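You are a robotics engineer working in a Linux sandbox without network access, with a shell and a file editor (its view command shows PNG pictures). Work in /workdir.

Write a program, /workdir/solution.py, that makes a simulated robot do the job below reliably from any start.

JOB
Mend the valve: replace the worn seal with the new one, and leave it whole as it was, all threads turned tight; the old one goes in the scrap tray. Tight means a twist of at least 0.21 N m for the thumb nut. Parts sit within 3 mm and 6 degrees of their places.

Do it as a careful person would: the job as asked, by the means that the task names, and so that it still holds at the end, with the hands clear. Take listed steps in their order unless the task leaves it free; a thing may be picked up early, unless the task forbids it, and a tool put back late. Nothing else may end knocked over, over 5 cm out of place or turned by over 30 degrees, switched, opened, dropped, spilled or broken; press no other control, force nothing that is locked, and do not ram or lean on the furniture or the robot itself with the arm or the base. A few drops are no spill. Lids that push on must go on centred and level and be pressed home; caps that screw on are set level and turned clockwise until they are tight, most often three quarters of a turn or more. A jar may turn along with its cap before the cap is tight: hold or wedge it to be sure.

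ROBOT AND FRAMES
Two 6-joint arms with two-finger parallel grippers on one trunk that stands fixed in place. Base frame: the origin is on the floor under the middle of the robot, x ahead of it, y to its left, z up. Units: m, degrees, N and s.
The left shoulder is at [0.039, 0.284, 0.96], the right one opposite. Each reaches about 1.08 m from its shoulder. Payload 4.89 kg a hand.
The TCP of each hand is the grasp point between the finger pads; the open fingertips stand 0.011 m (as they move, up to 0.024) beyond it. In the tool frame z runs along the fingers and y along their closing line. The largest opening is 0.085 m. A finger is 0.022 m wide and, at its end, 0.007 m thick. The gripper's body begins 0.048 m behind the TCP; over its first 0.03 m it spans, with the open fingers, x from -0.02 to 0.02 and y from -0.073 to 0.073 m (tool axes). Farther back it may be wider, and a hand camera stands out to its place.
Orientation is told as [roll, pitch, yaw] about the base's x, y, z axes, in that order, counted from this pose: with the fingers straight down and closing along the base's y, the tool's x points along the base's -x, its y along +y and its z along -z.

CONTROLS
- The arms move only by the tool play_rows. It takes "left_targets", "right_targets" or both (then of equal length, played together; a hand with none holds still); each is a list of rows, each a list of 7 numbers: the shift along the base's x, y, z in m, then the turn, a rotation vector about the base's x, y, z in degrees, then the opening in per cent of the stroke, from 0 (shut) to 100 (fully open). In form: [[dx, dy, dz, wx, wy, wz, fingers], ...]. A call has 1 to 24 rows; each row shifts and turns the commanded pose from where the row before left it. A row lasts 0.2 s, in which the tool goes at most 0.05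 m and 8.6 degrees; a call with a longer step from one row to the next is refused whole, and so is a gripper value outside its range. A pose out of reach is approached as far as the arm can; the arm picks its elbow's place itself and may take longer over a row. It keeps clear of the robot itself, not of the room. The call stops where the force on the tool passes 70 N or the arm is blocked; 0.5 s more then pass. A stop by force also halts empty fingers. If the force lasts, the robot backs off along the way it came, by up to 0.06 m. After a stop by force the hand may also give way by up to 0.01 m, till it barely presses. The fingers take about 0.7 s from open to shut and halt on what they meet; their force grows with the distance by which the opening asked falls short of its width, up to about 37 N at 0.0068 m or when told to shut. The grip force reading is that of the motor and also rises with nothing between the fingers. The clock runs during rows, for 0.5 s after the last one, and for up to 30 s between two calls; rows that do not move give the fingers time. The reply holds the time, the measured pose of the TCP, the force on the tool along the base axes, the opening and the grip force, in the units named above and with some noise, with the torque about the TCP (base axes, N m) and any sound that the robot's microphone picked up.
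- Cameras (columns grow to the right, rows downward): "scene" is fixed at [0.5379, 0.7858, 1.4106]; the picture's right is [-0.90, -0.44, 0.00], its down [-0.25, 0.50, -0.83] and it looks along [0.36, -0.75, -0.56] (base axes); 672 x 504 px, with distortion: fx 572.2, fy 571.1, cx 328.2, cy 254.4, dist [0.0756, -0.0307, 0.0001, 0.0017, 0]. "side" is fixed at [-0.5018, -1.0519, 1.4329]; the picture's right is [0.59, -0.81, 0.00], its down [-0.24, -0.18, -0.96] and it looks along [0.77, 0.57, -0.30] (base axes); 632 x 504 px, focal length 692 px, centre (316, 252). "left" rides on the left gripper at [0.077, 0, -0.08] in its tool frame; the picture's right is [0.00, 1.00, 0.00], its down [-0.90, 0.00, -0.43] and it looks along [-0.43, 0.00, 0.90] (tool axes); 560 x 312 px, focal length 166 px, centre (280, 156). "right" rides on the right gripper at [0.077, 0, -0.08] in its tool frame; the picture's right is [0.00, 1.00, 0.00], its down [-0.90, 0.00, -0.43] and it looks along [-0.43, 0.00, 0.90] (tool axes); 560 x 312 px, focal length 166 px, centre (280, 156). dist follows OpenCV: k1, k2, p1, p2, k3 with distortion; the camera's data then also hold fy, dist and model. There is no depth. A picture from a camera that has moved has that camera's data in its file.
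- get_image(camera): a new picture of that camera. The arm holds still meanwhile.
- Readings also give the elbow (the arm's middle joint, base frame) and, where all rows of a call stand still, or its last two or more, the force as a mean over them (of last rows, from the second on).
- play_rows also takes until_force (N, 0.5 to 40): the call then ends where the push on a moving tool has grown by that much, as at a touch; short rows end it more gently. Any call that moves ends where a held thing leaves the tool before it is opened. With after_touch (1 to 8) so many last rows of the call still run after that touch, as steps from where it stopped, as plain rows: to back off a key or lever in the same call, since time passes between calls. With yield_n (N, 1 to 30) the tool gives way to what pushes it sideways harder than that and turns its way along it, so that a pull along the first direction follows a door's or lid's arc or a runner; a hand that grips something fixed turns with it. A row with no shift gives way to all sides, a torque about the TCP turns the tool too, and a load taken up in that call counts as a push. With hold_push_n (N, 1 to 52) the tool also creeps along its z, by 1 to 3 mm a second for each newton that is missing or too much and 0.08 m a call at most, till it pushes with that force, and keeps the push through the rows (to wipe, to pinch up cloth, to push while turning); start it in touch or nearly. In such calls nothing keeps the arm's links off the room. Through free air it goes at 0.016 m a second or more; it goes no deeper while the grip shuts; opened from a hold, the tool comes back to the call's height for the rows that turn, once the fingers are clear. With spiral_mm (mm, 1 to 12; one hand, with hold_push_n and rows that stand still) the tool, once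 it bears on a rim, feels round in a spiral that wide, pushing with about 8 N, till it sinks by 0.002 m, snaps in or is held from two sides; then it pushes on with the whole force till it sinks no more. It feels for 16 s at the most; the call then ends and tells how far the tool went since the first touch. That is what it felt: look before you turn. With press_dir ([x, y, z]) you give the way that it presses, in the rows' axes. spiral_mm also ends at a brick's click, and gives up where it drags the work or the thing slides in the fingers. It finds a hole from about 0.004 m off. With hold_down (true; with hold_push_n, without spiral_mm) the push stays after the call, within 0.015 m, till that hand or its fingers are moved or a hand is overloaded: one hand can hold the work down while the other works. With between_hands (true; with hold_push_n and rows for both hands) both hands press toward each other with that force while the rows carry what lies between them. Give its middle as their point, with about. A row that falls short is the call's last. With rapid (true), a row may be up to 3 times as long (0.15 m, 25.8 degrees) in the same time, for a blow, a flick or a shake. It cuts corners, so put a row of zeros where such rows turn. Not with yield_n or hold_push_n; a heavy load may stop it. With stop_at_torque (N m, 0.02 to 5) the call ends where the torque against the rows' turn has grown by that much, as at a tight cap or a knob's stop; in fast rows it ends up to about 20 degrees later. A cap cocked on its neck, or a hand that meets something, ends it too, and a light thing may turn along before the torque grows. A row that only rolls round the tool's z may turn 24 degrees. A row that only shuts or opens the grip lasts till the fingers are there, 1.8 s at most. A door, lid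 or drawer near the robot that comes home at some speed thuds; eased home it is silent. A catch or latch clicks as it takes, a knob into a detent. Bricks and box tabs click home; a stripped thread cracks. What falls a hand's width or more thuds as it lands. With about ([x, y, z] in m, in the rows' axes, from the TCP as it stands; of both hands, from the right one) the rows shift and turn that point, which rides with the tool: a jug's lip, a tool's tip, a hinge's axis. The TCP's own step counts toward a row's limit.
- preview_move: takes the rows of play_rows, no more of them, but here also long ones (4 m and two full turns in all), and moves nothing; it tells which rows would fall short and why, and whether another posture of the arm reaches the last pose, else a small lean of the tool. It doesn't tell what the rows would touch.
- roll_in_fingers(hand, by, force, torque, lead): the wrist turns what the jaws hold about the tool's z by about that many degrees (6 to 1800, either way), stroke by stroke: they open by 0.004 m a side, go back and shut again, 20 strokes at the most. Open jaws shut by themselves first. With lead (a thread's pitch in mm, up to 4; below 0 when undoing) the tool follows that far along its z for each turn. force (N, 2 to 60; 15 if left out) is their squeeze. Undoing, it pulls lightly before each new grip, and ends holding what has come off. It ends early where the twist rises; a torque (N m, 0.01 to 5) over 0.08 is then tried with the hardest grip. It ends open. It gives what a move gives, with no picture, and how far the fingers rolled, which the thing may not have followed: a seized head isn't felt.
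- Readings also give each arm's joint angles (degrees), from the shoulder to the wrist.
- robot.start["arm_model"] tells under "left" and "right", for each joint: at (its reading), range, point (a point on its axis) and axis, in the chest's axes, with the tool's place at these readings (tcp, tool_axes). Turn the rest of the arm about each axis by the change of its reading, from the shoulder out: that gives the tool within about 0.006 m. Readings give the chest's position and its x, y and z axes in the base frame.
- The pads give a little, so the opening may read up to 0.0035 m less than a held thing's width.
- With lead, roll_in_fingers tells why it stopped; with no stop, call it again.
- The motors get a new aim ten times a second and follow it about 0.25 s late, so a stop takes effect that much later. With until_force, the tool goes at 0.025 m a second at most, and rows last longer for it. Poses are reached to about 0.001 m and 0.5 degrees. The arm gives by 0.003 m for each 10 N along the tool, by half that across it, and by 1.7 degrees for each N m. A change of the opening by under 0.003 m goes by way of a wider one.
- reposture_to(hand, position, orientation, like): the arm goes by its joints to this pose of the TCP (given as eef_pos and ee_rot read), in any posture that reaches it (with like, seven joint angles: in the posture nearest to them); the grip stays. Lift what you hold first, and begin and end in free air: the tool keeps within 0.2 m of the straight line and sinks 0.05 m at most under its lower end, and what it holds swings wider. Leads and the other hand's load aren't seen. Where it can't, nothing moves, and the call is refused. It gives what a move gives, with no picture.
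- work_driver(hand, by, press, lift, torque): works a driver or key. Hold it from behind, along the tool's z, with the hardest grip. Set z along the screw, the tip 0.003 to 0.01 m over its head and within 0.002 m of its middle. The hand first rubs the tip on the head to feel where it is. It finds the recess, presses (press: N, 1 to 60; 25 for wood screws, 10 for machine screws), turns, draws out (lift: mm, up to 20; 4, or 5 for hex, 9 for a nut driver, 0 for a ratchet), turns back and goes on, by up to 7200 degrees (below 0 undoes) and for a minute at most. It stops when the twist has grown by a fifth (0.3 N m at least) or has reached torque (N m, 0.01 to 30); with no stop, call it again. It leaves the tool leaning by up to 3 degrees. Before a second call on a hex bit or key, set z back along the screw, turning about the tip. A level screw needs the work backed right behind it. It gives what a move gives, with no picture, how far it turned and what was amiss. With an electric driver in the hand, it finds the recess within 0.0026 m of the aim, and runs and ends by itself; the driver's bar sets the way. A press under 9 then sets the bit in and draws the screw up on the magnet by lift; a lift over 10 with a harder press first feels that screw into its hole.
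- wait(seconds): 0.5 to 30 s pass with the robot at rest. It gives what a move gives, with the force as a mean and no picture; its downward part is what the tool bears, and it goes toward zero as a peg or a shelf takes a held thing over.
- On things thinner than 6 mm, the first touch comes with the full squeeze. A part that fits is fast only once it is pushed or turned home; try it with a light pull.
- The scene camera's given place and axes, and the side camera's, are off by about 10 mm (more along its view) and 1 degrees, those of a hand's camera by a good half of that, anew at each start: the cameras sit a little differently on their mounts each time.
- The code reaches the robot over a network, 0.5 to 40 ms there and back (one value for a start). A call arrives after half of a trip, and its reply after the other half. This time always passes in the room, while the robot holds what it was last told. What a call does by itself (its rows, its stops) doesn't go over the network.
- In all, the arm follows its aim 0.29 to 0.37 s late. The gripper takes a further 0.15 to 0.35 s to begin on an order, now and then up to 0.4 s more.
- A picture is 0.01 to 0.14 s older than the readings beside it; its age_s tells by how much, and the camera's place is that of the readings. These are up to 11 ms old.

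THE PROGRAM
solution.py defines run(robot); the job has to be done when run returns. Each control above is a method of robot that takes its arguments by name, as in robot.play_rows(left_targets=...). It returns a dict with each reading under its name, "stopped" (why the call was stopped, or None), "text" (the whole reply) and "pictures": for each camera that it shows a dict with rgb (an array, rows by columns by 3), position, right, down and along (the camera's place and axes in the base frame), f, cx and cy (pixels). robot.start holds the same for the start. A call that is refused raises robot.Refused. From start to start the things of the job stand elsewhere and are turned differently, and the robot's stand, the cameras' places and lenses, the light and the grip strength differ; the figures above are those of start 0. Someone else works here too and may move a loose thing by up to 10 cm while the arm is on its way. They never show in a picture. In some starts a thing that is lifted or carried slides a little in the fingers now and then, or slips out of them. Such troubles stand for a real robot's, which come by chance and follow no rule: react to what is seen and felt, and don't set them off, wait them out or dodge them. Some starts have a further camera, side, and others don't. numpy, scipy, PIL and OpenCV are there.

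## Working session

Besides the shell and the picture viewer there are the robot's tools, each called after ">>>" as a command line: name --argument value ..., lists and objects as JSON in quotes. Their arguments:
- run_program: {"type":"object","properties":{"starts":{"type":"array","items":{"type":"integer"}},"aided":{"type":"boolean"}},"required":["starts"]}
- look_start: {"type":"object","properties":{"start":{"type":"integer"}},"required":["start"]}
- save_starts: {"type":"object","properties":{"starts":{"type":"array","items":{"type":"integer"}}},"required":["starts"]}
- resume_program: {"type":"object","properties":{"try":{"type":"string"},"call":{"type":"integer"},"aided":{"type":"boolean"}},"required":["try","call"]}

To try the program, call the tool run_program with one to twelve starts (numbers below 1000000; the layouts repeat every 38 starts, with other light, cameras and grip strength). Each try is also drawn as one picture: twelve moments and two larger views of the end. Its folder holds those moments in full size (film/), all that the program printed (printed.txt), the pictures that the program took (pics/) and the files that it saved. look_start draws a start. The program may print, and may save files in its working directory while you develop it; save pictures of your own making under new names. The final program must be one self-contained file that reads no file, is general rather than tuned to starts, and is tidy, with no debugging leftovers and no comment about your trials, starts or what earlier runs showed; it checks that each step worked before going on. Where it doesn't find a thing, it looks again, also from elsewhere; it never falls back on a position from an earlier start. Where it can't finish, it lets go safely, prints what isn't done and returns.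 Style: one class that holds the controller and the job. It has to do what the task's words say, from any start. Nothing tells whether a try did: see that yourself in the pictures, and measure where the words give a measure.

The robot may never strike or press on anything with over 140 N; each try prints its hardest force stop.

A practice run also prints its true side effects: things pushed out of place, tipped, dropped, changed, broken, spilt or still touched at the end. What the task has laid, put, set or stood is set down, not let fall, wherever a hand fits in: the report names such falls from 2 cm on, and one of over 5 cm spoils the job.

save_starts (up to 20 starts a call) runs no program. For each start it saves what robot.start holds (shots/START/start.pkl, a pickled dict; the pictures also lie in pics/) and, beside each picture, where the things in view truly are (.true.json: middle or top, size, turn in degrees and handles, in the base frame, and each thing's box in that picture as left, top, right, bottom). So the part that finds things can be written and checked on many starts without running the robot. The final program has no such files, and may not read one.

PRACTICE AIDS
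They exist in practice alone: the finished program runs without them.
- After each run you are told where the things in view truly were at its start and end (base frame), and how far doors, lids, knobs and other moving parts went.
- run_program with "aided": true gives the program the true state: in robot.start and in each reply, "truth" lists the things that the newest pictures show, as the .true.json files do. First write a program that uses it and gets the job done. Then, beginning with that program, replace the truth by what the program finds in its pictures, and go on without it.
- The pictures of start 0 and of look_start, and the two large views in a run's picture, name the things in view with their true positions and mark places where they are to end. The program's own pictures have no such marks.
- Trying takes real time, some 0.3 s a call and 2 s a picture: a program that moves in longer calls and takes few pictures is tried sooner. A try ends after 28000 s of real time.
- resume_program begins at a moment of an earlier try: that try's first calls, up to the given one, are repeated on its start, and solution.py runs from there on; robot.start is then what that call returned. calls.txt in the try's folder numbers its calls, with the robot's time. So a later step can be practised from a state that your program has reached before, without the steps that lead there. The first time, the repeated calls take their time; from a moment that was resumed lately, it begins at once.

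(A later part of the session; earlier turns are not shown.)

```bash
cd /workdir; grep -E "SQUARE|MEET|calibrate|valve_in|PRINT" runs/021_start*/log.txt | cut -c1-200; wc -l dev/*.py | tail -50
```

```text
runs/021_start5/log.txt:   11.2  valve_in     [  50.  -105.1  -13.8    0.     0.    -0.2] [(0.84, -1), (0.83, -1), (0.83, -1), (0.66, -1), 68]
runs/021_start5/log.txt:   13.3   valve_in     [-0.4 -0.4 -0.2  0.   0.   0. ] [(0.77, -1), (0.77, -1), (0.77, -1), (0.4, -1), 4]
runs/021_start5/log.txt:   16.5   valve_in     [ 4.7  2.8  0.3  0.   0.  -0.1] [(0.78, -1), (0.78, -1), (0.29, -1), (0.26, -1), 4]
runs/021_start5/log.txt:   19.6   valve_in     [-0.7  0.4  0.4  0.   0.   0.1] [(0.75, -1), (0.32, -1), (0.31, -1), (0.22, -1), 4]
runs/021_start5/log.txt:   22.8   valve_in     [-4.8  5.3  0.3  0.   0.   0. ] [(0.8, -1), (0.8, -1), (0.28, -1), (0.24, -1), 4]
runs/021_start5/log.txt:   26.8   valve_in     [ 0.6  0.1  0.9  0.   0.  -0.1] [(0.65, -1), (0.34, -1), (0.22, -1), (0.16, -1), 4]
runs/021_start5/log.txt:   28.9   valve_in     [-1.3  1.7 -0.7  0.   0.  -0.1] [(0.78, -1), (0.78, -1), (0.48, -1), (0.27, -1), 4]
runs/021_start5/log.txt:   31.3   valve_in     [-0.8 -0.4  2.5  0.   0.   0.4] [(0.74, -1), (0.67, -1), (0.3, -1), (0.2, -1), 4]
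runs/021_start5/log.txt:   31.3  calibrate right [ 750.3 -100.1  839.5    0.     0.    -0.1] mount [-74.9   2.8  84.  113.3 113.7  25.5] [(0.75, -1), 1]
runs/021_start5/log.txt:   41.7   valve_in     [-1.2  8.1 14.3  0.   0.   0.2] [(0.77, -1), (0.77, -1), (0.77, -1), (0.37, -1), 4]
runs/021_start5/log.txt:   45.7   valve_in     [-3.3  3.1 14.6  0.   0.   0.1] [(0.77, -1), (0.33, -1), (0.23, -1), (0.22, -1), 4]
runs/021_start5/log.txt:   50.0   valve_in     [-3.3  6.9 14.7  0.   0.   0.4] [(0.77, -1), (0.36, -1), (0.23, -1), (0.2, -1), 4]
runs/021_start5/log.txt:   53.8   valve_in     [ 3.1  7.5 14.4  0.   0.   0.4] [(0.78, -1), (0.25, -1), (0.25, -1), (0.24, -1), 4]
runs/021_start5/log.txt:   58.7   valve_in     [-7.3  7.7 12.9  0.   0.   0.3] [(0.68, -1), (0.22, -1), (0.22, -1), (0.15, -1), 4]
runs/021_start5/log.txt:   62.2   valve_in     [-4.   4.2 15.4  0.   0.   0.2] [(0.72, -1), (0.27, -1), (0.25, -1), (0.23, -1), 4]
runs/021_start5/log.txt:   64.3   valve_in     [-1.8 12.5 12.3  0.   0.   0.7] [(0.78, -1), (0.3, -1), (0.24, -1), (0.17, -1), 4]
runs/021_start5/log.txt:   64.3  calibrate left [ 750.2 -100.4  839.5    0.     0.     0.3] mount [-73.3  -3.3  69.6 113.2 113.6  25. ] [(0.75, -1), 1]
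runs/021_start5/log.txt:  126.9  SQUARE 8 -0.12 (-82.0, [0.749, -0.101, 0.855]) 0.0114 (-90.0, [0.75, -0.101, 0.855])
runs/021_start5/log.txt:  134.9  SQUARE 15 -0.06 (-75.0, [0.75, -0.101, 0.855]) 0.0109 (-90.0, [0.75, -0.1, 0.855])
runs/021_start5/log.txt:  143.2  SQUARE 25 -0.14 (-65.0, [0.751, -0.101, 0.855]) 0.0147 (-65.0, [0.751, -0.101, 0.855])
runs/021_start5/log.txt:  152.4  SQUARE 38 -0.01 (-52.0, [0.751, -0.1, 0.855]) 0.0152 (-52.0, [0.751, -0.1, 0.855])
runs/021_start5/log.txt:  167.6  MEET 50 left 0 True False off 2.2 mm 0.2 deg [14.0, 43.2, 0.0, 62.5, 121.8, 42.2, 21.5]
runs/021_start5/log.txt:  177.9  MEET 50 right 90 True False off 1.5 mm 0.3 deg [-1.7, 33.2, 0.0, 74.9, 106.5, 39.8, -78.8]
runs/021_start5/log.txt:  196.6  MEET 64 left 0 True False off 1.0 mm 0.2 deg [12.0, 45.8, 0.0, 68.9, 138.4, 28.4, 26.3]
runs/021_start5/log.txt:  204.7  MEET 64 right 90 True False off 2.7 mm 0.1 deg [-3.8, 35.2, 0.0, 78.6, 106.3, 26.1, -84.9]
runs/021_start5/log.txt:  226.4  MEET 64 left 0 True False off 3.0 mm 0.3 deg [9.9, 43.5, 0.0, 70.4, 134.6, 27.7, 22.9]
runs/021_start5/log.txt:  238.4  MEET 64 right 180 False False off 2.1 mm 0.3 deg [-6.0, 33.8, 0.0, 77.8, 99.7, 26.6, -166.7]
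runs/021_start5/log.txt:  263.8  MEET 64 left 90 True False off 1.6 mm 0.4 deg [10.0, 43.1, 0.0, 70.9, 134.1, 27.7, 99.5]
runs/021_start5/log.txt:  273.1  MEET 64 right -90 True False off 2.4 mm 0.3 deg [-6.3, 34.1, 0.0, 77.5, 98.6, 26.7, 62.1]
runs/021_start5/log.txt:  296.7  MEET 64 left -90 True False off 1.1 mm 0.3 deg [9.9, 42.9, 0.0, 71.1, 134.1, 28.1, -53.8]
runs/021_start5/log.txt:  305.9  MEET 64 right 90 True False off 1.0 mm 0.5 deg [-6.0, 34.2, 0.0, 77.0, 98.6, 27.0, -90.2]
runs/021_start5/log.txt:  327.6  MEET 75 left 0 True False off 1.5 mm 0.2 deg [10.7, 50.7, 0.0, 70.3, 157.0, 18.5, 37.3]
runs/021_start5/log.txt:  336.3  MEET 75 right 90 True False off 2.5 mm 0.4 deg [-5.1, 37.4, 0.0, 79.4, 97.3, 15.8, -96.8]
runs/021_start5/log.txt:  350.1  PRINT time 350.1 pictures 28
runs/021_start6/log.txt:   10.4  valve_in     [106.  110.9  -4.    0.    0.   -0.1] [(0.84, -1), (0.84, -1), (0.83, -1), (0.65, -1), 68]
runs/021_start6/log.txt:   14.3   valve_in     [-0.3  0.1  0.6  0.   0.   0.1] [(0.86, -1), (0.86, -1), (0.86, -1), (0.48, -1), 4]
runs/021_start6/log.txt:   18.2   valve_in     [-7.3  1.8  0.1  0.   0.   0. ] [(0.81, -1), (0.8, -1), (0.8, -1), (0.32, -1), 4]
runs/021_start6/log.txt:   21.2   valve_in     [-6.5  1.7 -0.   0.   0.   0.1] [(0.82, -1), (0.82, -1), (0.82, -1), (0.38, -1), 4]
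runs/021_start6/log.txt:   25.0   valve_in     [ 1.4 -0.5  0.4  0.   0.  -0.1] [(0.85, -1), (0.85, -1), (0.54, -1), (0.36, -1), 4]
runs/021_start6/log.txt:   27.0   valve_in     [-2.4 -0.1  3.   0.   0.   0. ] [(0.79, -1), (0.33, -1), (0.19, -1), (0.14, -1), 4]
runs/021_start6/log.txt:   28.9   valve_in     [ 1.3 -3.6  3.3  0.   0.   0.2] [(0.88, -1), (0.88, -1), (0.29, -1), (0.23, -1), 4]
runs/021_start6/log.txt:   32.3   valve_in     [ 0.9 -1.1  1.5  0.   0.   0. ] [(0.89, -1), (0.56, -1), (0.27, -1), (0.26, -1), 4]
runs/021_start6/log.txt:   32.3  calibrate right [799.8  99.5 840.3   0.    0.   -0.1] mount [-85.4 -10.9  74.2 112.9 112.9  25.6] [(0.83, -1), 1]
runs/021_start6/log.txt:   41.9   valve_in     [-4.6 -9.6 -9.7  0.   0.  -0.4] [(0.89, -1), (0.89, -1), (0.56, -1), (0.33, -1), 4]
runs/021_start6/log.txt:   45.1   valve_in     [ -7.1  -9.4 -10.2   0.    0.   -0.4] [(0.89, -1), (0.89, -1), (0.36, -1), (0.3, -1), 4]
runs/021_start6/log.txt:   49.2   valve_in     [ -4.9  -9.  -10.1   0.    0.   -0.4] [(0.9, -1), (0.9, -1), (0.35, -1), (0.29, -1), 4]
runs/021_start6/log.txt:   52.4   valve_in     [ -4.4 -11.6  -9.7   0.    0.   -0.4] [(0.86, -1), (0.86, -1), (0.35, -1), (0.29, -1), 4]
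runs/021_start6/log.txt:   56.4   valve_in     [-3.5 -8.9 -8.9  0.   0.  -0.6] [(0.8, -1), (0.45, -1), (0.29, -1), (0.19, -1), 4]
runs/021_start6/log.txt:   58.6   valve_in     [-5.5 -8.3 -9.   0.   0.  -0.3] [(0.9, -1), (0.9, -1), (0.36, -1), (0.26, -1), 4]
runs/021_start6/log.txt:   60.9   valve_in     [ -4.4 -11.3 -10.2   0.    0.   -0.2] [(0.89, -1), (0.89, -1), (0.33, -1), (0.29, -1), 4]
runs/021_start6/log.txt:   60.9  calibrate left [800.1 100.  839.6   0.    0.    0.1] mount [-77.3  -2.5  84.3 112.9 114.   25.6] [(0.88, -1), 1]
runs/021_start6/log.txt:   98.4  PRINT Trouble: something is in the way of the handle.
runs/021_start6/log.txt:  135.9  SQUARE 8 0.04 (-82.0, [0.799, 0.1, 0.855]) 0.0115 (-90.0, [0.799, 0.1, 0.855])
runs/021_start6/log.txt:  143.9  SQUARE 15 0.0 (-74.0, [0.799, 0.1, 0.855]) 0.0109 (-91.0, [0.8, 0.101, 0.855])
runs/021_start6/log.txt:  152.2  SQUARE 25 0.01 (-65.0, [0.801, 0.099, 0.855]) 0.0145 (-66.0, [0.801, 0.1, 0.855])
runs/021_start6/log.txt:  162.1  SQUARE 38 -0.16 (-53.0, [0.799, 0.1, 0.855]) 0.0149 (-53.0, [0.8, 0.099, 0.855])
runs/021_start6/log.txt:  177.1  MEET 50 left 0 True False off 1.9 mm 0.3 deg [-1.7, 40.4, 0.0, 62.4, 100.5, 39.9, -2.9]
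runs/021_start6/log.txt:  186.4  MEET 50 right 90 True False off 2.2 mm 0.2 deg [13.0, 50.5, 0.0, 49.2, 114.9, 41.6, -56.3]
runs/021_start6/log.txt:  206.4  MEET 64 left 0 True False off 3.5 mm 0.1 deg [-3.5, 41.6, 0.0, 68.2, 102.7, 26.3, -7.8]
runs/021_start6/log.txt:  215.9  MEET 64 right 90 True False off 2.2 mm 0.2 deg [11.0, 51.8, 0.0, 56.7, 129.7, 28.1, -52.8]
runs/021_start6/log.txt:  236.5  MEET 64 left 0 True False off 1.5 mm 0.2 deg [-5.6, 40.7, 0.0, 66.6, 95.8, 26.4, -12.6]
runs/021_start6/log.txt:  247.4  MEET 64 right 180 True False off 0.4 mm 0.3 deg [9.2, 49.5, 0.0, 58.4, 126.3, 27.8, -132.5]
runs/021_start6/log.txt:  272.1  MEET 64 left 90 True False off 3.9 mm 0.2 deg [-5.5, 40.3, 0.0, 67.5, 97.2, 26.4, 64.7]
runs/021_start6/log.txt:  281.2  MEET 64 right -90 True False off 1.0 mm 0.3 deg [9.2, 49.6, 0.0, 58.6, 127.1, 27.4, 97.5]
runs/021_start6/log.txt:  304.8  MEET 64 left -90 True False off 2.5 mm 0.3 deg [-5.7, 40.7, 0.0, 66.3, 95.2, 26.3, -89.3]
runs/021_start6/log.txt:  313.3  MEET 64 right 90 True False off 1.3 mm 0.2 deg [9.2, 49.4, 0.0, 58.3, 125.6, 27.5, -56.5]
runs/021_start6/log.txt:  335.7  MEET 75 left 0 True False off 1.7 mm 0.3 deg [-4.9, 43.5, 0.0, 69.3, 95.7, 15.8, -18.1]
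runs/021_start6/log.txt:  344.3  MEET 75 right 90 True False off 3.1 mm 0.5 deg [10.0, 56.9, 0.0, 57.1, 146.6, 17.5, -42.5]
runs/021_start6/log.txt:  355.8  PRINT time 355.8 pictures 30
    32 dev/e4.py
    29 dev/e5.py
    22 dev/e6.py
    34 dev/e7.py
    23 dev/e8.py
    18 dev/e9.py
    22 dev/ev.py
    28 dev/exp1.py
    17 dev/holds.py
    86 dev/hooks.py
    28 dev/land.py
    19 dev/mont.py
    23 dev/ortho.py
    16 dev/pv.py
    21 dev/t1.py
    21 dev/t10.py
     7 dev/t11.py
    18 dev/t12.py
    42 dev/t13.py
    31 dev/t14.py
    32 dev/t15.py
    28 dev/t16.py
    36 dev/t17.py
    27 dev/t18.py
    12 dev/t19.py
    20 dev/t2.py
    11 dev/t20.py
     9 dev/t21.py
    19 dev/t22.py
    16 dev/t23.py
    20 dev/t24.py
    30 dev/t25.py
    28 dev/t26.py
    26 dev/t27.py
    13 dev/t28.py
    11 dev/t29.py
    23 dev/t3.py
     8 dev/t30.py
     5 dev/t31.py
    19 dev/t4.py
    41 dev/t5.py
    10 dev/t6.py
    17 dev/t7.py
    28 dev/t8.py
    13 dev/t9.py
    14 dev/tab.py
     6 dev/th.py
   534 dev/vision.py
    35 dev/vt.py
  2641 total
```

```bash
cd /workdir; cat dev/vision.py
```

```text
"""Replace the seal of a multiport valve with a two-armed robot.

The hand cameras are first calibrated on the closed valve. Every part is then found by its colour,
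measured by fitting its edges, and measured once more in the fingers before it is fitted by touch.
Lengths are in m, angles in degrees, and poses are 4 x 4 matrices, told in the valve's frame.
"""
import cv2
import numpy as np
from numpy.linalg import inv, norm
from scipy.spatial import cKDTree
from scipy.spatial.transform import Rotation


# ---------------------------------------------------------------- poses

def pose(x=0.0, y=0.0, z=0.0, yaw=0.0, pitch=0.0, roll=0.0):
    """A shift, then turns about z, about the turned y and about the turned x."""
    result = np.eye(4)
    result[:3, :3] = Rotation.from_euler('xyz', [roll, pitch, yaw], degrees=True).as_matrix()
    result[:3, 3] = x, y, z
    return result


def twist(step):
    """The pose made of a shift and a rotation vector."""
    result = np.eye(4)
    result[:3, :3] = Rotation.from_rotvec(step[3:], degrees=True).as_matrix()
    result[:3, 3] = step[:3]
    return result


def apply(frame, points):
    return points @ frame[:3, :3].T + frame[:3, 3]


def raised(frame, height):
    return pose(z=height) @ frame


def level(frame, yaw=0.0):
    return pose(*frame[:3, 3], yaw)


def distance(first, second):
    return norm((first - second)[:3, 3])


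def sideways(first, second):
    return norm((first - second)[:2, 3])


def angle_between(first, second):
    return np.degrees(Rotation.from_matrix(first[:3, :3].T @ second[:3, :3]).magnitude())


def other(side):
    return 'left' if side == 'right' else 'right'


def yaw_of(frame):
    """The turn about the vertical that is left when the lean is taken out."""
    return np.degrees(np.arctan2(frame[1, 0] - frame[0, 1], frame[0, 0] + frame[1, 1]))


def lean_of(frame):
    return np.degrees(np.arccos(np.clip(frame[2, 2], -1, 1)))


def wrap(angle, period=360.0):
    return (angle + period / 2) % period - period / 2


# ---------------------------------------------------------------- shapes

def circle(radius, z, x=0.0, y=0.0):
    """Edge points and their tangents, as rows of six numbers."""
    angle = np.linspace(0, 2 * np.pi, int(np.clip(radius * 2000, 12, 110)), endpoint=False)
    cos, sin = np.cos(angle), np.sin(angle)
    return np.column_stack([x + radius * cos, y + radius * sin, z + 0 * cos, -sin, cos, 0 * cos])


def line(start, end):
    start, end = np.array(start, float), np.array(end, float)
    length = norm(end - start)
    count = max(4, int(length / 0.003))
    points = start + np.outer((np.arange(count) + 0.5) / count, end - start)
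    return np.hstack([points, np.tile((end - start) / length, (count, 1))])


def rectangle(x0, x1, y0, y1, z):
    corners = [(x0, y0, z), (x1, y0, z), (x1, y1, z), (x0, y1, z)]
    return np.vstack([line(corners[i - 1], corners[i]) for i in range(4)])


def box(x0, x1, y0, y1, z0, z1):
    uprights = [line((x, y, z0), (x, y, z1)) for x in (x0, x1) for y in (y0, y1)]
    return np.vstack([rectangle(x0, x1, y0, y1, z0), rectangle(x0, x1, y0, y1, z1), *uprights])


def moved(edges, frame):
    return np.hstack([apply(frame, edges[:, :3]), edges[:, 3:] @ frame[:3, :3].T])


def cylinder(radius, z0, z1, x=0.0, y=0.0):
    """A solid: whether it is round, its lowest corner and its highest corner."""
    return True, np.array([x - radius, y - radius, z0]), np.array([x + radius, y + radius, z1])


def block(x0, x1, y0, y1, z0, z1):
    return False, np.array([x0, y0, z0]), np.array([x1, y1, z1])


def hidden(solids, eye, points):
    """Which of the points lie behind one of the solids, seen from the eye."""
    rays = points - eye
    rays[np.abs(rays) < 1e-9] = 1e-9
    result = np.zeros(len(points), bool)
    for is_round, low, high in solids:
        low, high = low + 0.0003, high - 0.0003
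        first, second = (low - eye) / rays, (high - eye) / rays
        enter, leave = np.minimum(first, second).max(1), np.maximum(first, second).min(1)
        if is_round:
            offset, flat = eye[:2] - (low + high)[:2] / 2, rays[:, :2]
            a, b = (flat ** 2).sum(1), flat @ offset
            root = np.sqrt(np.maximum(b ** 2 - a * (offset @ offset - (high[0] - low[0]) ** 2 / 4), 0))
            enter, leave = np.maximum(enter, (-b - root) / a), np.minimum(leave, (-b + root) / a)
        result |= (enter < leave) & (enter < 1) & (leave > 0)
    return result


def fingertip(opening):
    """How far the fingertips stand beyond the TCP."""
    return 0.024 - 0.013 * (opening / 0.085) ** 2.3


def gripper_solids(opening):
    """The gripper, a little oversize, in the hand's frame: z up along the fingers, x away from the camera."""
    tip, gap = -fingertip(opening), opening / 2
    solids = [block(-0.03, 0.03, -0.08, 0.08, 0.046, 0.07)]
    for side in (1, -1):
        solids.append(block(-0.0125, 0.0125, *sorted([side * (gap - 0.0012), side * (gap + 0.011)]), tip - 0.0015, 0.05))
        solids.append(block(-0.016, 0.016, *sorted([side * (gap + 0.003), side * (gap + 0.022)]), tip + 0.026, 0.05))
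        solids.append(block(-0.021, 0.021, *sorted([side * gap, side * (gap + 0.045)]), tip + 0.042, 0.06))
    return solids


def hand_outline(opening):
    """Points on the fingers, the gripper's body, the wrist and the camera, in the hand's frame."""
    gap = opening / 2
    rises, depths, widths = np.transpose([
        (0, 0.011, gap + 0.007), (0.025, 0.011, gap + 0.011), (0.05, 0.016, gap + 0.032), (0.08, 0.021, 0.053 + 0.55 * gap),
        (0.1, 0.038, 0.062 + 0.35 * gap), (0.15, 0.042, 0.045), (0.26, 0.065, 0.065)])
    points = [(x * np.interp(rise, rises, depths), y, rise - fingertip(opening))
              for rise in np.arange(0, 0.26, 0.01) for x in (-1, 0, 1)
              for y in np.linspace(-1, 1, 9) * np.interp(rise, rises, widths) if abs(y) > gap or rise > 0.065]
    return np.vstack([points, box(-0.093, -0.061, -0.016, 0.016, 0.064, 0.096)[:, :3]])


# ---------------------------------------------------------------- the valve and its parts

# The valve's frame has its origin in the middle of the rim, x away from the robot and y along the two studs.
TABLE = -0.1
STUD_OFFSET, STUD_TOP = 0.08, 0.023
STUDS = (-STUD_OFFSET, STUD_OFFSET)


def relief(x, y):
    """The height of the valve's body, its pipes, its base plate and the table."""
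    radius, heading = np.hypot(x, y), np.arctan2(y, -x)
    off_pipe = radius * abs(np.sin(np.radians(wrap(np.degrees(heading), 120))))
    return np.select([radius < 0.055, (radius < 0.072) | (np.hypot(x, abs(y) - STUD_OFFSET) < 0.016),
                      (radius < 0.105) & (off_pipe < 0.027), (abs(x) < 0.09) & (abs(y) < 0.11)],
                     [-0.028, 0, -0.033, -0.088], TABLE)


def lie(rest, grips, yaws=(0,)):
    """A way in which a part can lie: its pose on a level support, its grips and the turns to try when looking for it.

    A grip is the pose of the fingertips in the part's frame, and the part's width between them.
    """
    return dict(rest=rest, grips=grips, yaws=yaws)


def grips(width, height, turns=(0, 30, -30, 60, -60, 90, -90, 120, -120, 150, -150, 180), shift=0.0, frame=pose()):
    return [(frame @ pose(yaw=turn) @ pose(shift, 0, height), width) for turn in turns]


def nut_lie(rest, turns, shift, yaws=(0,)):
    return lie(rest, grips(0.028, 0.0015, turns, shift, inv(rest)), yaws)


def handle_lie(roll, height, droop, hub_grips=()):
    lever_grips = grips(0.018, -0.002, (0, 180), frame=pose(-0.035, 0, 0.0167, roll=-roll))
    return lie(pose(z=height, pitch=-droop, roll=roll) @ pose(z=-0.0127), [*hub_grips, *lever_grips])


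SPOKE = np.vstack([line((side, 0.015, 0.005), (side, 0.042, 0.005)) for side in (-0.0025, 0.0025)])
HANDLE_BLOCKS = [(-0.0137, 0.0137, -0.014, 0.014, 0, 0.0252), (-0.0846, -0.0152, -0.0079, 0.0079, 0.0087, 0.0247),
                 (0, 0.0266, -0.004, 0.004, 0.0118, 0.0201)]

# A part's frame is at its foot, turned as in the valve. `top` is the height of its main upper face, `footprint` tells
# which points of that plane it covers, and it looks the same after a turn by `period`. Its first lie is the upright
# one, whose first grip is the one to fit it with. A `righting` is a turn of the grip that takes it to another lie.
NUT = dict(
    colour='yellow', top=0.017, period=0, radius=0.0145,
    footprint=lambda x, y: np.hypot(x, y) < 0.0145,
    solids=[cylinder(0.0144, 0.006, 0.017), cylinder(0.008, 0, 0.017)],
    edges=np.vstack([circle(0.0144, 0.017), circle(0.0029, 0.017), circle(0.0144, 0.006), circle(0.008, 0), circle(0.0029, 0)]),
    lies=[lie(pose(), grips(0.028, 0.004)),
          nut_lie(pose(0.0115, 0, 0.0135, pitch=-90), (0, 180), 0, range(0, 360, 30)),
          nut_lie(pose(z=0.017, pitch=180), range(0, 360, 30), 0.003)],
    rightings=[pose(pitch=90), pose(pitch=-90)])
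COVER = dict(
    colour='blue', top=0.009, period=180, radius=0.094,
    footprint=lambda x, y: (np.hypot(x, y) < 0.068) | (np.hypot(x, abs(y) - STUD_OFFSET) < 0.0135),
    solids=[cylinder(0.068, 0, 0.009), cylinder(0.02, 0, 0.029)] + [cylinder(0.0135, 0, 0.009, y=y) for y in STUDS],
    edges=np.vstack([circle(0.068, 0.009), circle(0.02, 0.029), circle(0.0097, 0.029)]
                    + [circle(radius, 0.009, y=y) for y in STUDS for radius in (0.0135, 0.0037)]),
    lies=[lie(pose(), grips(0.04, 0.0135))], rightings=[])
ROTOR = dict(
    colour='grey', top=0.019, period=90, radius=0.052,
    footprint=lambda x, y: np.hypot(x, y) < 0.052,
    solids=[cylinder(0.0083, 0, 0.058), block(-0.0055, 0.0055, -0.0055, 0.0055, 0, 0.074)],
    edges=np.vstack([circle(0.052, 0.019), circle(0.0083, 0.058), rectangle(-0.0055, 0.0055, -0.0055, 0.0055, 0.074)]),
    lies=[lie(pose(), grips(0.011, 0.06, (0, 90, -90, 180)), range(0, 90, 15))], rightings=[])
NEW_SEAL = dict(
    colour='red', top=0.005, period=60, radius=0.053,
    footprint=lambda x, y: (np.hypot(x, y) < 0.053) & (
        (abs(np.hypot(x, y) - 0.028) > 0.017) | (np.hypot(x, y) * abs(np.sin(3 * np.arctan2(x, y))) < 0.009)),
    solids=[cylinder(0.011, 0, 0.02)],
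    edges=np.vstack([circle(0.053, 0.005), circle(0.045, 0.005), circle(0.011, 0.02)]
                    + [moved(SPOKE, pose(yaw=yaw)) for yaw in range(0, 360, 60)]),
    lies=[lie(pose(), grips(0.022, 0.0065))], rightings=[])
WORN_SEAL = dict(NEW_SEAL, colour='grey')
HANDLE = dict(
    colour='grey', top=0.022, period=360, radius=0.086,
    footprint=lambda x, y: (np.maximum(abs(x), abs(y)) < 0.014) | ((abs(y) < 0.007) & (x > -0.086) & (x < 0.029)),
    solids=[block(*size) for size in HANDLE_BLOCKS],
    edges=np.vstack([box(*size) for size in HANDLE_BLOCKS] + [rectangle(-0.006, 0.006, -0.006, 0.006, 0)]),
    lies=[handle_lie(0, 0.0141, 6.3, grips(0.028, 0.003, (0, 180))), handle_lie(90, 0.0147, 4.3), handle_lie(-90, 0.0147, 4.3),
          handle_lie(180, 0.0132, 1.5)],
    rightings=[pose(roll=60), pose(roll=-60)])
TRAY = dict(
    colour='yellow', top=0.024, bottom=0.002, period=90, radius=0.106,
    footprint=lambda x, y: np.maximum(abs(x), abs(y)) < 0.075,
    solids=[],
    edges=rectangle(-0.075, 0.075, -0.075, 0.075, 0.025),
    lies=[lie(pose(), [])])
CLOSED_VALVE = dict(
    COVER,
    footprint=lambda x, y: np.hypot(x, y) < 0.068, period=0,
    solids=[cylinder(0.068, 0, 0.009), block(-0.016, 0.031, -0.016, 0.016, 0, 0.061),
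            block(-0.089, 0, -0.011, 0.011, 0.038, 0.058)] + [cylinder(0.0143, 0, 0.026, y=y) for y in STUDS],
    edges=np.vstack([circle(0.068, 0.009)] + [circle(radius, 0.026, y=y) for y in STUDS for radius in (0.0142, 0.0033)]))


def outline(part, place):
    return apply(place, part['edges'][:, :3])


def lie_of(part, place):
    return max(part['lies'], key=lambda way: way['rest'][2, :3] @ place[2, :3])


def upright(part, place):
    return lie_of(part, place) is part['lies'][0]


def squared(part, place):
    """Of the poses that an upright part looks the same in, the one that is turned least."""
    yaw = wrap(yaw_of(place), part['period']) if part['period'] else 0
    return place @ pose(yaw=yaw - yaw_of(place)) if upright(part, place) else place


def middle(part, place):
    return place @ pose(z=0.6 * part['top'])


def lowest(part, place):
    return min(place[2, 3], outline(part, place)[:, 2].min())


def stood(part, attitude, spot):
    """The pose of a part that is turned like attitude, with its lowest point at the height of a spot, over that spot."""
    return pose(*(spot - attitude)[:2, 3], spot[2, 3] - lowest(part, attitude)) @ attitude


def holding(grip, width, tilt=0):
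    """A part's pose in the hand that has it at a grip, with the fingers leaning away from the camera by tilt."""
    sin, cos = np.sin(np.radians(tilt)), np.cos(np.radians(tilt))
    return inv(grip @ pose(-0.021 * sin, 0, fingertip(width) * cos + 0.011 * abs(sin), pitch=-tilt))


def covers(part, points):
    """Whether one of the points, given in the part's frame, is inside the part."""
    x, y, z = points.T
    return (part['footprint'](x, y) & (z > 0) & (z < part['top'])).any() or any(
        (((points > low) & (points < high)).all(1)
         & (norm(points[:, :2] - (low + high)[:2] / 2, axis=1) < ((high - low)[0] / 2 if is_round else 1))).any()
        for is_round, low, high in part['solids'])


# ---------------------------------------------------------------- pictures

def likeness(log):
    """For each colour, how much each pixel has it, from 0 to 1. Grey is what is cooler than the wooden table."""
    red, green, blue = np.moveaxis(log, -1, 0)
    cool = blue - red - np.percentile(blue - red, 25)
    values = dict(blue=(blue - red - 0.1) / 0.25,
                  red=(red - green - np.maximum(green - blue, 0) - 0.12) / 0.25,
                  yellow=(2 * green - red - blue - 0.12) / 0.22,
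                  grey=np.minimum((cool - 0.08) / 0.16, (0.85 - cool) / 0.15))
    return {colour: np.clip(value, 0, 1).astype(np.float32) for colour, value in values.items()}


def camera_of(picture):
    camera = pose(*picture['position'])
    camera[:3, :3] = Rotation.from_matrix(np.column_stack([picture['right'], picture['down'], picture['along']])).as_matrix()
    return camera


def make_view(picture, camera, hand=None, opening=None):
    """A picture made ready for measuring; hand is the pose of the hand that carries its camera."""
    rgb = picture['rgb']
    matrix = np.array([[picture['f'], 0, picture['cx'] - 0.5], [0, picture.get('fy', picture['f']), picture['cy'] - 0.5], [0, 0, 1]])
    if picture.get('dist') is not None:
        rgb = cv2.undistort(rgb, matrix, np.array(picture['dist'], float))
    light = rgb.astype(np.float32) + 12
    return dict(likeness=likeness(np.log(light)), tone=np.sqrt(light), matrix=matrix, camera=camera,
                hand=hand, gripper=[] if hand is None else gripper_solids(opening))


def project(view, points, camera=None):
    local = apply(inv(view['camera'] if camera is None else camera), points)
    return (local @ view['matrix'].T)[:, :2] / np.maximum(local[:, 2:], 1e-3)


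def in_sight(view, points):
    """Which points fall in the picture and clear of the gripper."""
    height, width = view['tone'].shape[:2]
    pixels = project(view, points)
    result = ((pixels > 3) & (pixels < [width - 4, height - 4])).all(1)
    if view['gripper']:
        to_hand = inv(view['hand'])
        result[result] = ~hidden(view['gripper'], apply(to_hand, view['camera'][:3, 3]), apply(to_hand, points[result]))
    return result


def behind_valve(eye, points):
    """Which of the points the valve's body hides."""
    rays = (eye - points) / norm(eye - points, axis=1, keepdims=True)
    x, y, z = (points + np.geomspace(0.003, 0.11, 18)[:, None, None] * rays).T
    return (z < relief(x, y) - 0.002).any(1)


def sample(image, pixels):
    pixels = pixels.astype(np.float32)
    return cv2.remap(image, pixels[..., 0], pixels[..., 1], cv2.INTER_CUBIC, borderMode=cv2.BORDER_REPLICATE)


def candidates(views, part, around, span, foot, count=3):
    """Poses of an upright part with its foot at a given height, within span of a point: (score, pose), best first."""
    cell = max(part['radius'] / 40, span / 170, 0.0008)
    margin = 0.012 + 2 * cell
    half = int((part['radius'] + margin) / cell)
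    axis = np.arange(-int(span / cell) - half, int(span / cell) + half + 1) * cell
    x, y = np.meshgrid(around[0] + axis, around[1] + axis, indexing='ij')
    planes = [np.column_stack([x.ravel(), y.ravel(), np.full(x.size, foot + part[face])]) for face in ('top', 'bottom') if face in part]
    seen, like = np.zeros((2, *x.shape), np.float32)
    for view in views:
        weight = np.min([in_sight(view, points) for points in planes], 0).reshape(x.shape) / len(views)
        seen += weight
        like += weight * np.min([sample(view['likeness'][part['colour']], project(view, points).reshape(*x.shape, 2))
                                 for points in planes], 0)
    u, v = np.meshgrid(*[np.arange(-half, half + 1) * cell] * 2, indexing='ij')
    yaws = np.arange(0, max(part['period'], 1), 6.0) - part['period'] / 2
    scores = []
    for yaw in np.radians(yaws):
        inside = part['footprint'](u * np.cos(yaw) + v * np.sin(yaw), v * np.cos(yaw) - u * np.sin(yaw))
        away = cv2.distanceTransform((~inside).astype(np.uint8), cv2.DIST_L2, 3) * cell
        means = []
        for mask in (inside, (away > 0) & (away < margin)):
            kernel = (mask / mask.sum()).astype(np.float32)
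            share = cv2.matchTemplate(seen, kernel, cv2.TM_CCORR)
            means.append(cv2.matchTemplate(like, kernel, cv2.TM_CCORR) / np.maximum(share, 0.6))
        scores.append(means[0] - means[1])
    best, turn = np.max(scores, 0), np.argmax(scores, 0)
    result = []
    for _ in range(count):
        i, j = np.unravel_index(best.argmax(), best.shape)
        if best[i, j] < 0.2:
            break
        result.append((best[i, j], pose(x[i + half, j + half], y[i + half, j + half], foot, yaws[turn[i, j]])))
        cv2.circle(best, (int(j), int(i)), half // 2, 0, -1)
    return result


def colour_share(view, part, place):
    """How much of a part's upper face, where it is in sight, has the part's colour."""
    x, y = np.meshgrid(*[np.linspace(-part['radius'], part['radius'], 50)] * 2)
    inside = part['footprint'](x, y)
    points = apply(place, np.column_stack([x[inside], y[inside], np.full(inside.sum(), part['top'])]))
    points = points[in_sight(view, points) & ~behind_valve(view['camera'][:3, 3], points)]
    if len(points) < 0.25 * inside.sum():
        return 0.0
    return sample(view['likeness'][part['colour']], project(view, points)[None]).mean()


def overlap(view, part, place):
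    """How well the silhouette of a part's solids and the patch of its colour in the picture coincide."""
    corners = project(view, outline(part, place))
    pixels = np.stack(np.meshgrid(*np.linspace(corners.min(0) - 6, corners.max(0) + 6, 50).T), -1)
    camera = inv(place) @ view['camera']
    far = apply(camera, np.insert(pixels.reshape(-1, 2), 2, 1, axis=1) @ inv(view['matrix']).T)
    inside = hidden(part['solids'], camera[:3, 3], far)
    like = sample(view['likeness'][part['colour']], pixels).ravel()
    return like[inside].sum() / (np.maximum(like, inside).sum() + 1)


def socket_shows(view, place):
    """Whether the upper face of the handle's hub has a dark middle."""
    face = raised(level(place @ pose(z=0.0127)), 0.013)
    tones = sample(view['tone'], project(view, apply(face, np.vstack([np.zeros(3), circle(0.0105, 0)[:, :3]])))[None])[0].mean(1)
    return tones[0] < 0.75 * np.median(tones)


def merit(views, part, place):
    """What, besides its edges, speaks for a part's pose; None if the pose is ruled out."""
    share = min(colour_share(view, part, place) for view in views)
    if share < 0.5 or lowest(part, place) < TABLE - 0.008:
        return None
    if part is not NUT and part is not HANDLE:
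        return 0.1 * share
    match = np.mean([overlap(view, part, place) for view in views])
    if match < 0.5:
        return None
    if part is NUT:
        return 2 * match
    upside_down = lie_of(part, place) is part['lies'][-1]
    return 0.06 * upright(part, place) + 0.3 * np.mean([socket_shows(view, place) == upside_down for view in views])


def match_edges(view, part, place, camera, reach):
    """For each visible edge point: its index, the picture's edge within reach (pixels), its normal and strength."""
    edges = moved(part['edges'], place)
    eye = apply(inv(place), camera[:3, 3])
    visible = in_sight(dict(view, camera=camera), edges[:, :3]) & ~hidden(part['solids'], eye, part['edges'][:, :3])
    if part is not CLOSED_VALVE:
        visible &= ~behind_valve(camera[:3, 3], edges[:, :3])
    index = np.flatnonzero(visible)
    if not len(index):
        return index, np.zeros((0, 2)), np.zeros((0, 2)), np.zeros(0)
    pixels = project(view, edges[index, :3], camera)
    tangent = project(view, edges[index, :3] + 1e-4 * edges[index, 3:], camera) - pixels
    tangent /= norm(tangent, axis=1, keepdims=True) + 1e-12
    normal = tangent[:, ::-1] * [1, -1]
    offsets = np.arange(-reach - 1, reach + 1.01, 0.25)
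    across = pixels[:, None] + offsets[None, :, None] * normal[:, None]
    profile = np.median([sample(view['tone'], across + shift * tangent[:, None]) for shift in (-1, 0, 1)], axis=0)
    slope = norm(profile[:, 6:] - profile[:, :-6], axis=2)
    left, middle, right = slope[:, :-2], slope[:, 1:-1], slope[:, 2:]
    offsets = offsets[4:-4]
    merit = np.sqrt(middle) * (middle >= left) * (middle >= right) * np.exp(-(offsets / reach) ** 2)
    rows, peak = np.arange(len(index)), merit.argmax(1)
    left, middle, right = left[rows, peak], middle[rows, peak], right[rows, peak]
    shift = offsets[peak] + 0.125 * np.clip((right - left) / np.maximum(2 * middle - left - right, 1e-6), -1, 1)
    return index, pixels + shift[:, None] * normal, normal, middle * (merit[rows, peak] > 0)


def fit(views, part, start, spread, frame=None, mount_spread=(0,) * 6, reaches=(6, 4, 2.5, 1.5, 1.5)):
    """Fit a part's pose, and the cameras' common mounting error, to the edges in the views.

    The spreads tell how far each may shift and turn, the part's in the axes of frame. Returns the pose,
    the mounting error and the share of the visible edges that the pictures bear out.
    """
    frame = start if frame is None else frame
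    local = inv(frame) @ start
    scale = np.array([*spread, *mount_spread], float)
    free = np.flatnonzero(scale)

    def state(values):
        steps = np.zeros(12)
        steps[free] = values * scale[free]
        return frame @ twist(steps[:6]) @ local, twist(steps[6:])

    def misses(values):
        place, mount = state(values)
        return np.concatenate([
            ((project(view, apply(place, part['edges'][index, :3]), view['camera'] @ mount) - target) * normal).sum(1)
            for view, (index, target, normal, _) in zip(views, matches)])

    values = np.zeros(len(free))
    for reach in reaches:
        place, mount = state(values)
        matches = [match_edges(view, part, place, view['camera'] @ mount, reach) for view in views]
        trust = np.clip(np.concatenate([match[3] for match in matches]) / 1.5, 0, 1) ** 2
        for _ in range(4):
            miss = misses(values)
            slopes = np.column_stack([(misses(values + 1e-3 * unit) - miss) / 1e-3 for unit in np.eye(len(free))])
            weighted = slopes.T * trust / (1 + (miss / (0.25 * reach)) ** 2)
            values = values - np.linalg.solve(weighted @ slopes + np.eye(len(free)), weighted @ miss + values)
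    support = np.sum(np.minimum(4 * trust, 1) * np.exp(-(misses(values) / 0.8) ** 2)) / max(len(trust), 0.3 * len(part['edges']))
    return *state(values), support


FIRM, LOOSE = (0.004, 0.004, 0.0015, 0.7, 0.7, 5), (0.005, 0.005, 0.005, 6, 6, 8)     # spreads of a guess
LEDGES = (-0.088, -0.028, -0.012, 0, 0.012, 0.025, 0.04)        # heights at which a part may come to lie on the valve
LEANS = [pose()] + [pose(yaw=yaw, pitch=20) @ pose(yaw=-yaw) for yaw in range(0, 360, 60)]


def recognise(views, part, starts, spread=FIRM, least=0.45):
    """The poses, fitted from the starts, that the views bear out in edges and colour; the best comes first."""
    found = []
    for start in starts:
        place, _, support = fit(views, part, start, spread, frame=level(start))
        bonus = merit(views, part, place) if support > least else None
        if bonus is not None:
            found.append((support + bonus, place))
    return [place for _, place in sorted(found, key=lambda pair: -pair[0])]


def guesses(views, part, around, span, feet, count):
    """Poses in which a part may lie near a point, with its foot at one of some heights; on the valve also askew."""
    found = [candidate for foot in feet for candidate in candidates(views, part, around, span, foot, count)]
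    found.sort(key=lambda candidate: -candidate[0])
    places = [place for _, place in found if place[2, 3] > relief(*place[:2, 3]) - 0.03][:count]
    return [level(place) @ lean @ pose(yaw=yaw_of(place) + yaw) @ way['rest'] for place in places
            for lean in (LEANS if place[2, 3] > TABLE and part is not NUT else LEANS[:1])
            for way in part['lies'] for yaw in way['yaws']]


def guesses_on_table(view, part, span):
    eye, axis = view['camera'][:3, 3], view['camera'][:3, 2]
    return guesses([view], part, eye + axis * (TABLE - eye[2]) / axis[2], span, [TABLE], 6)
```

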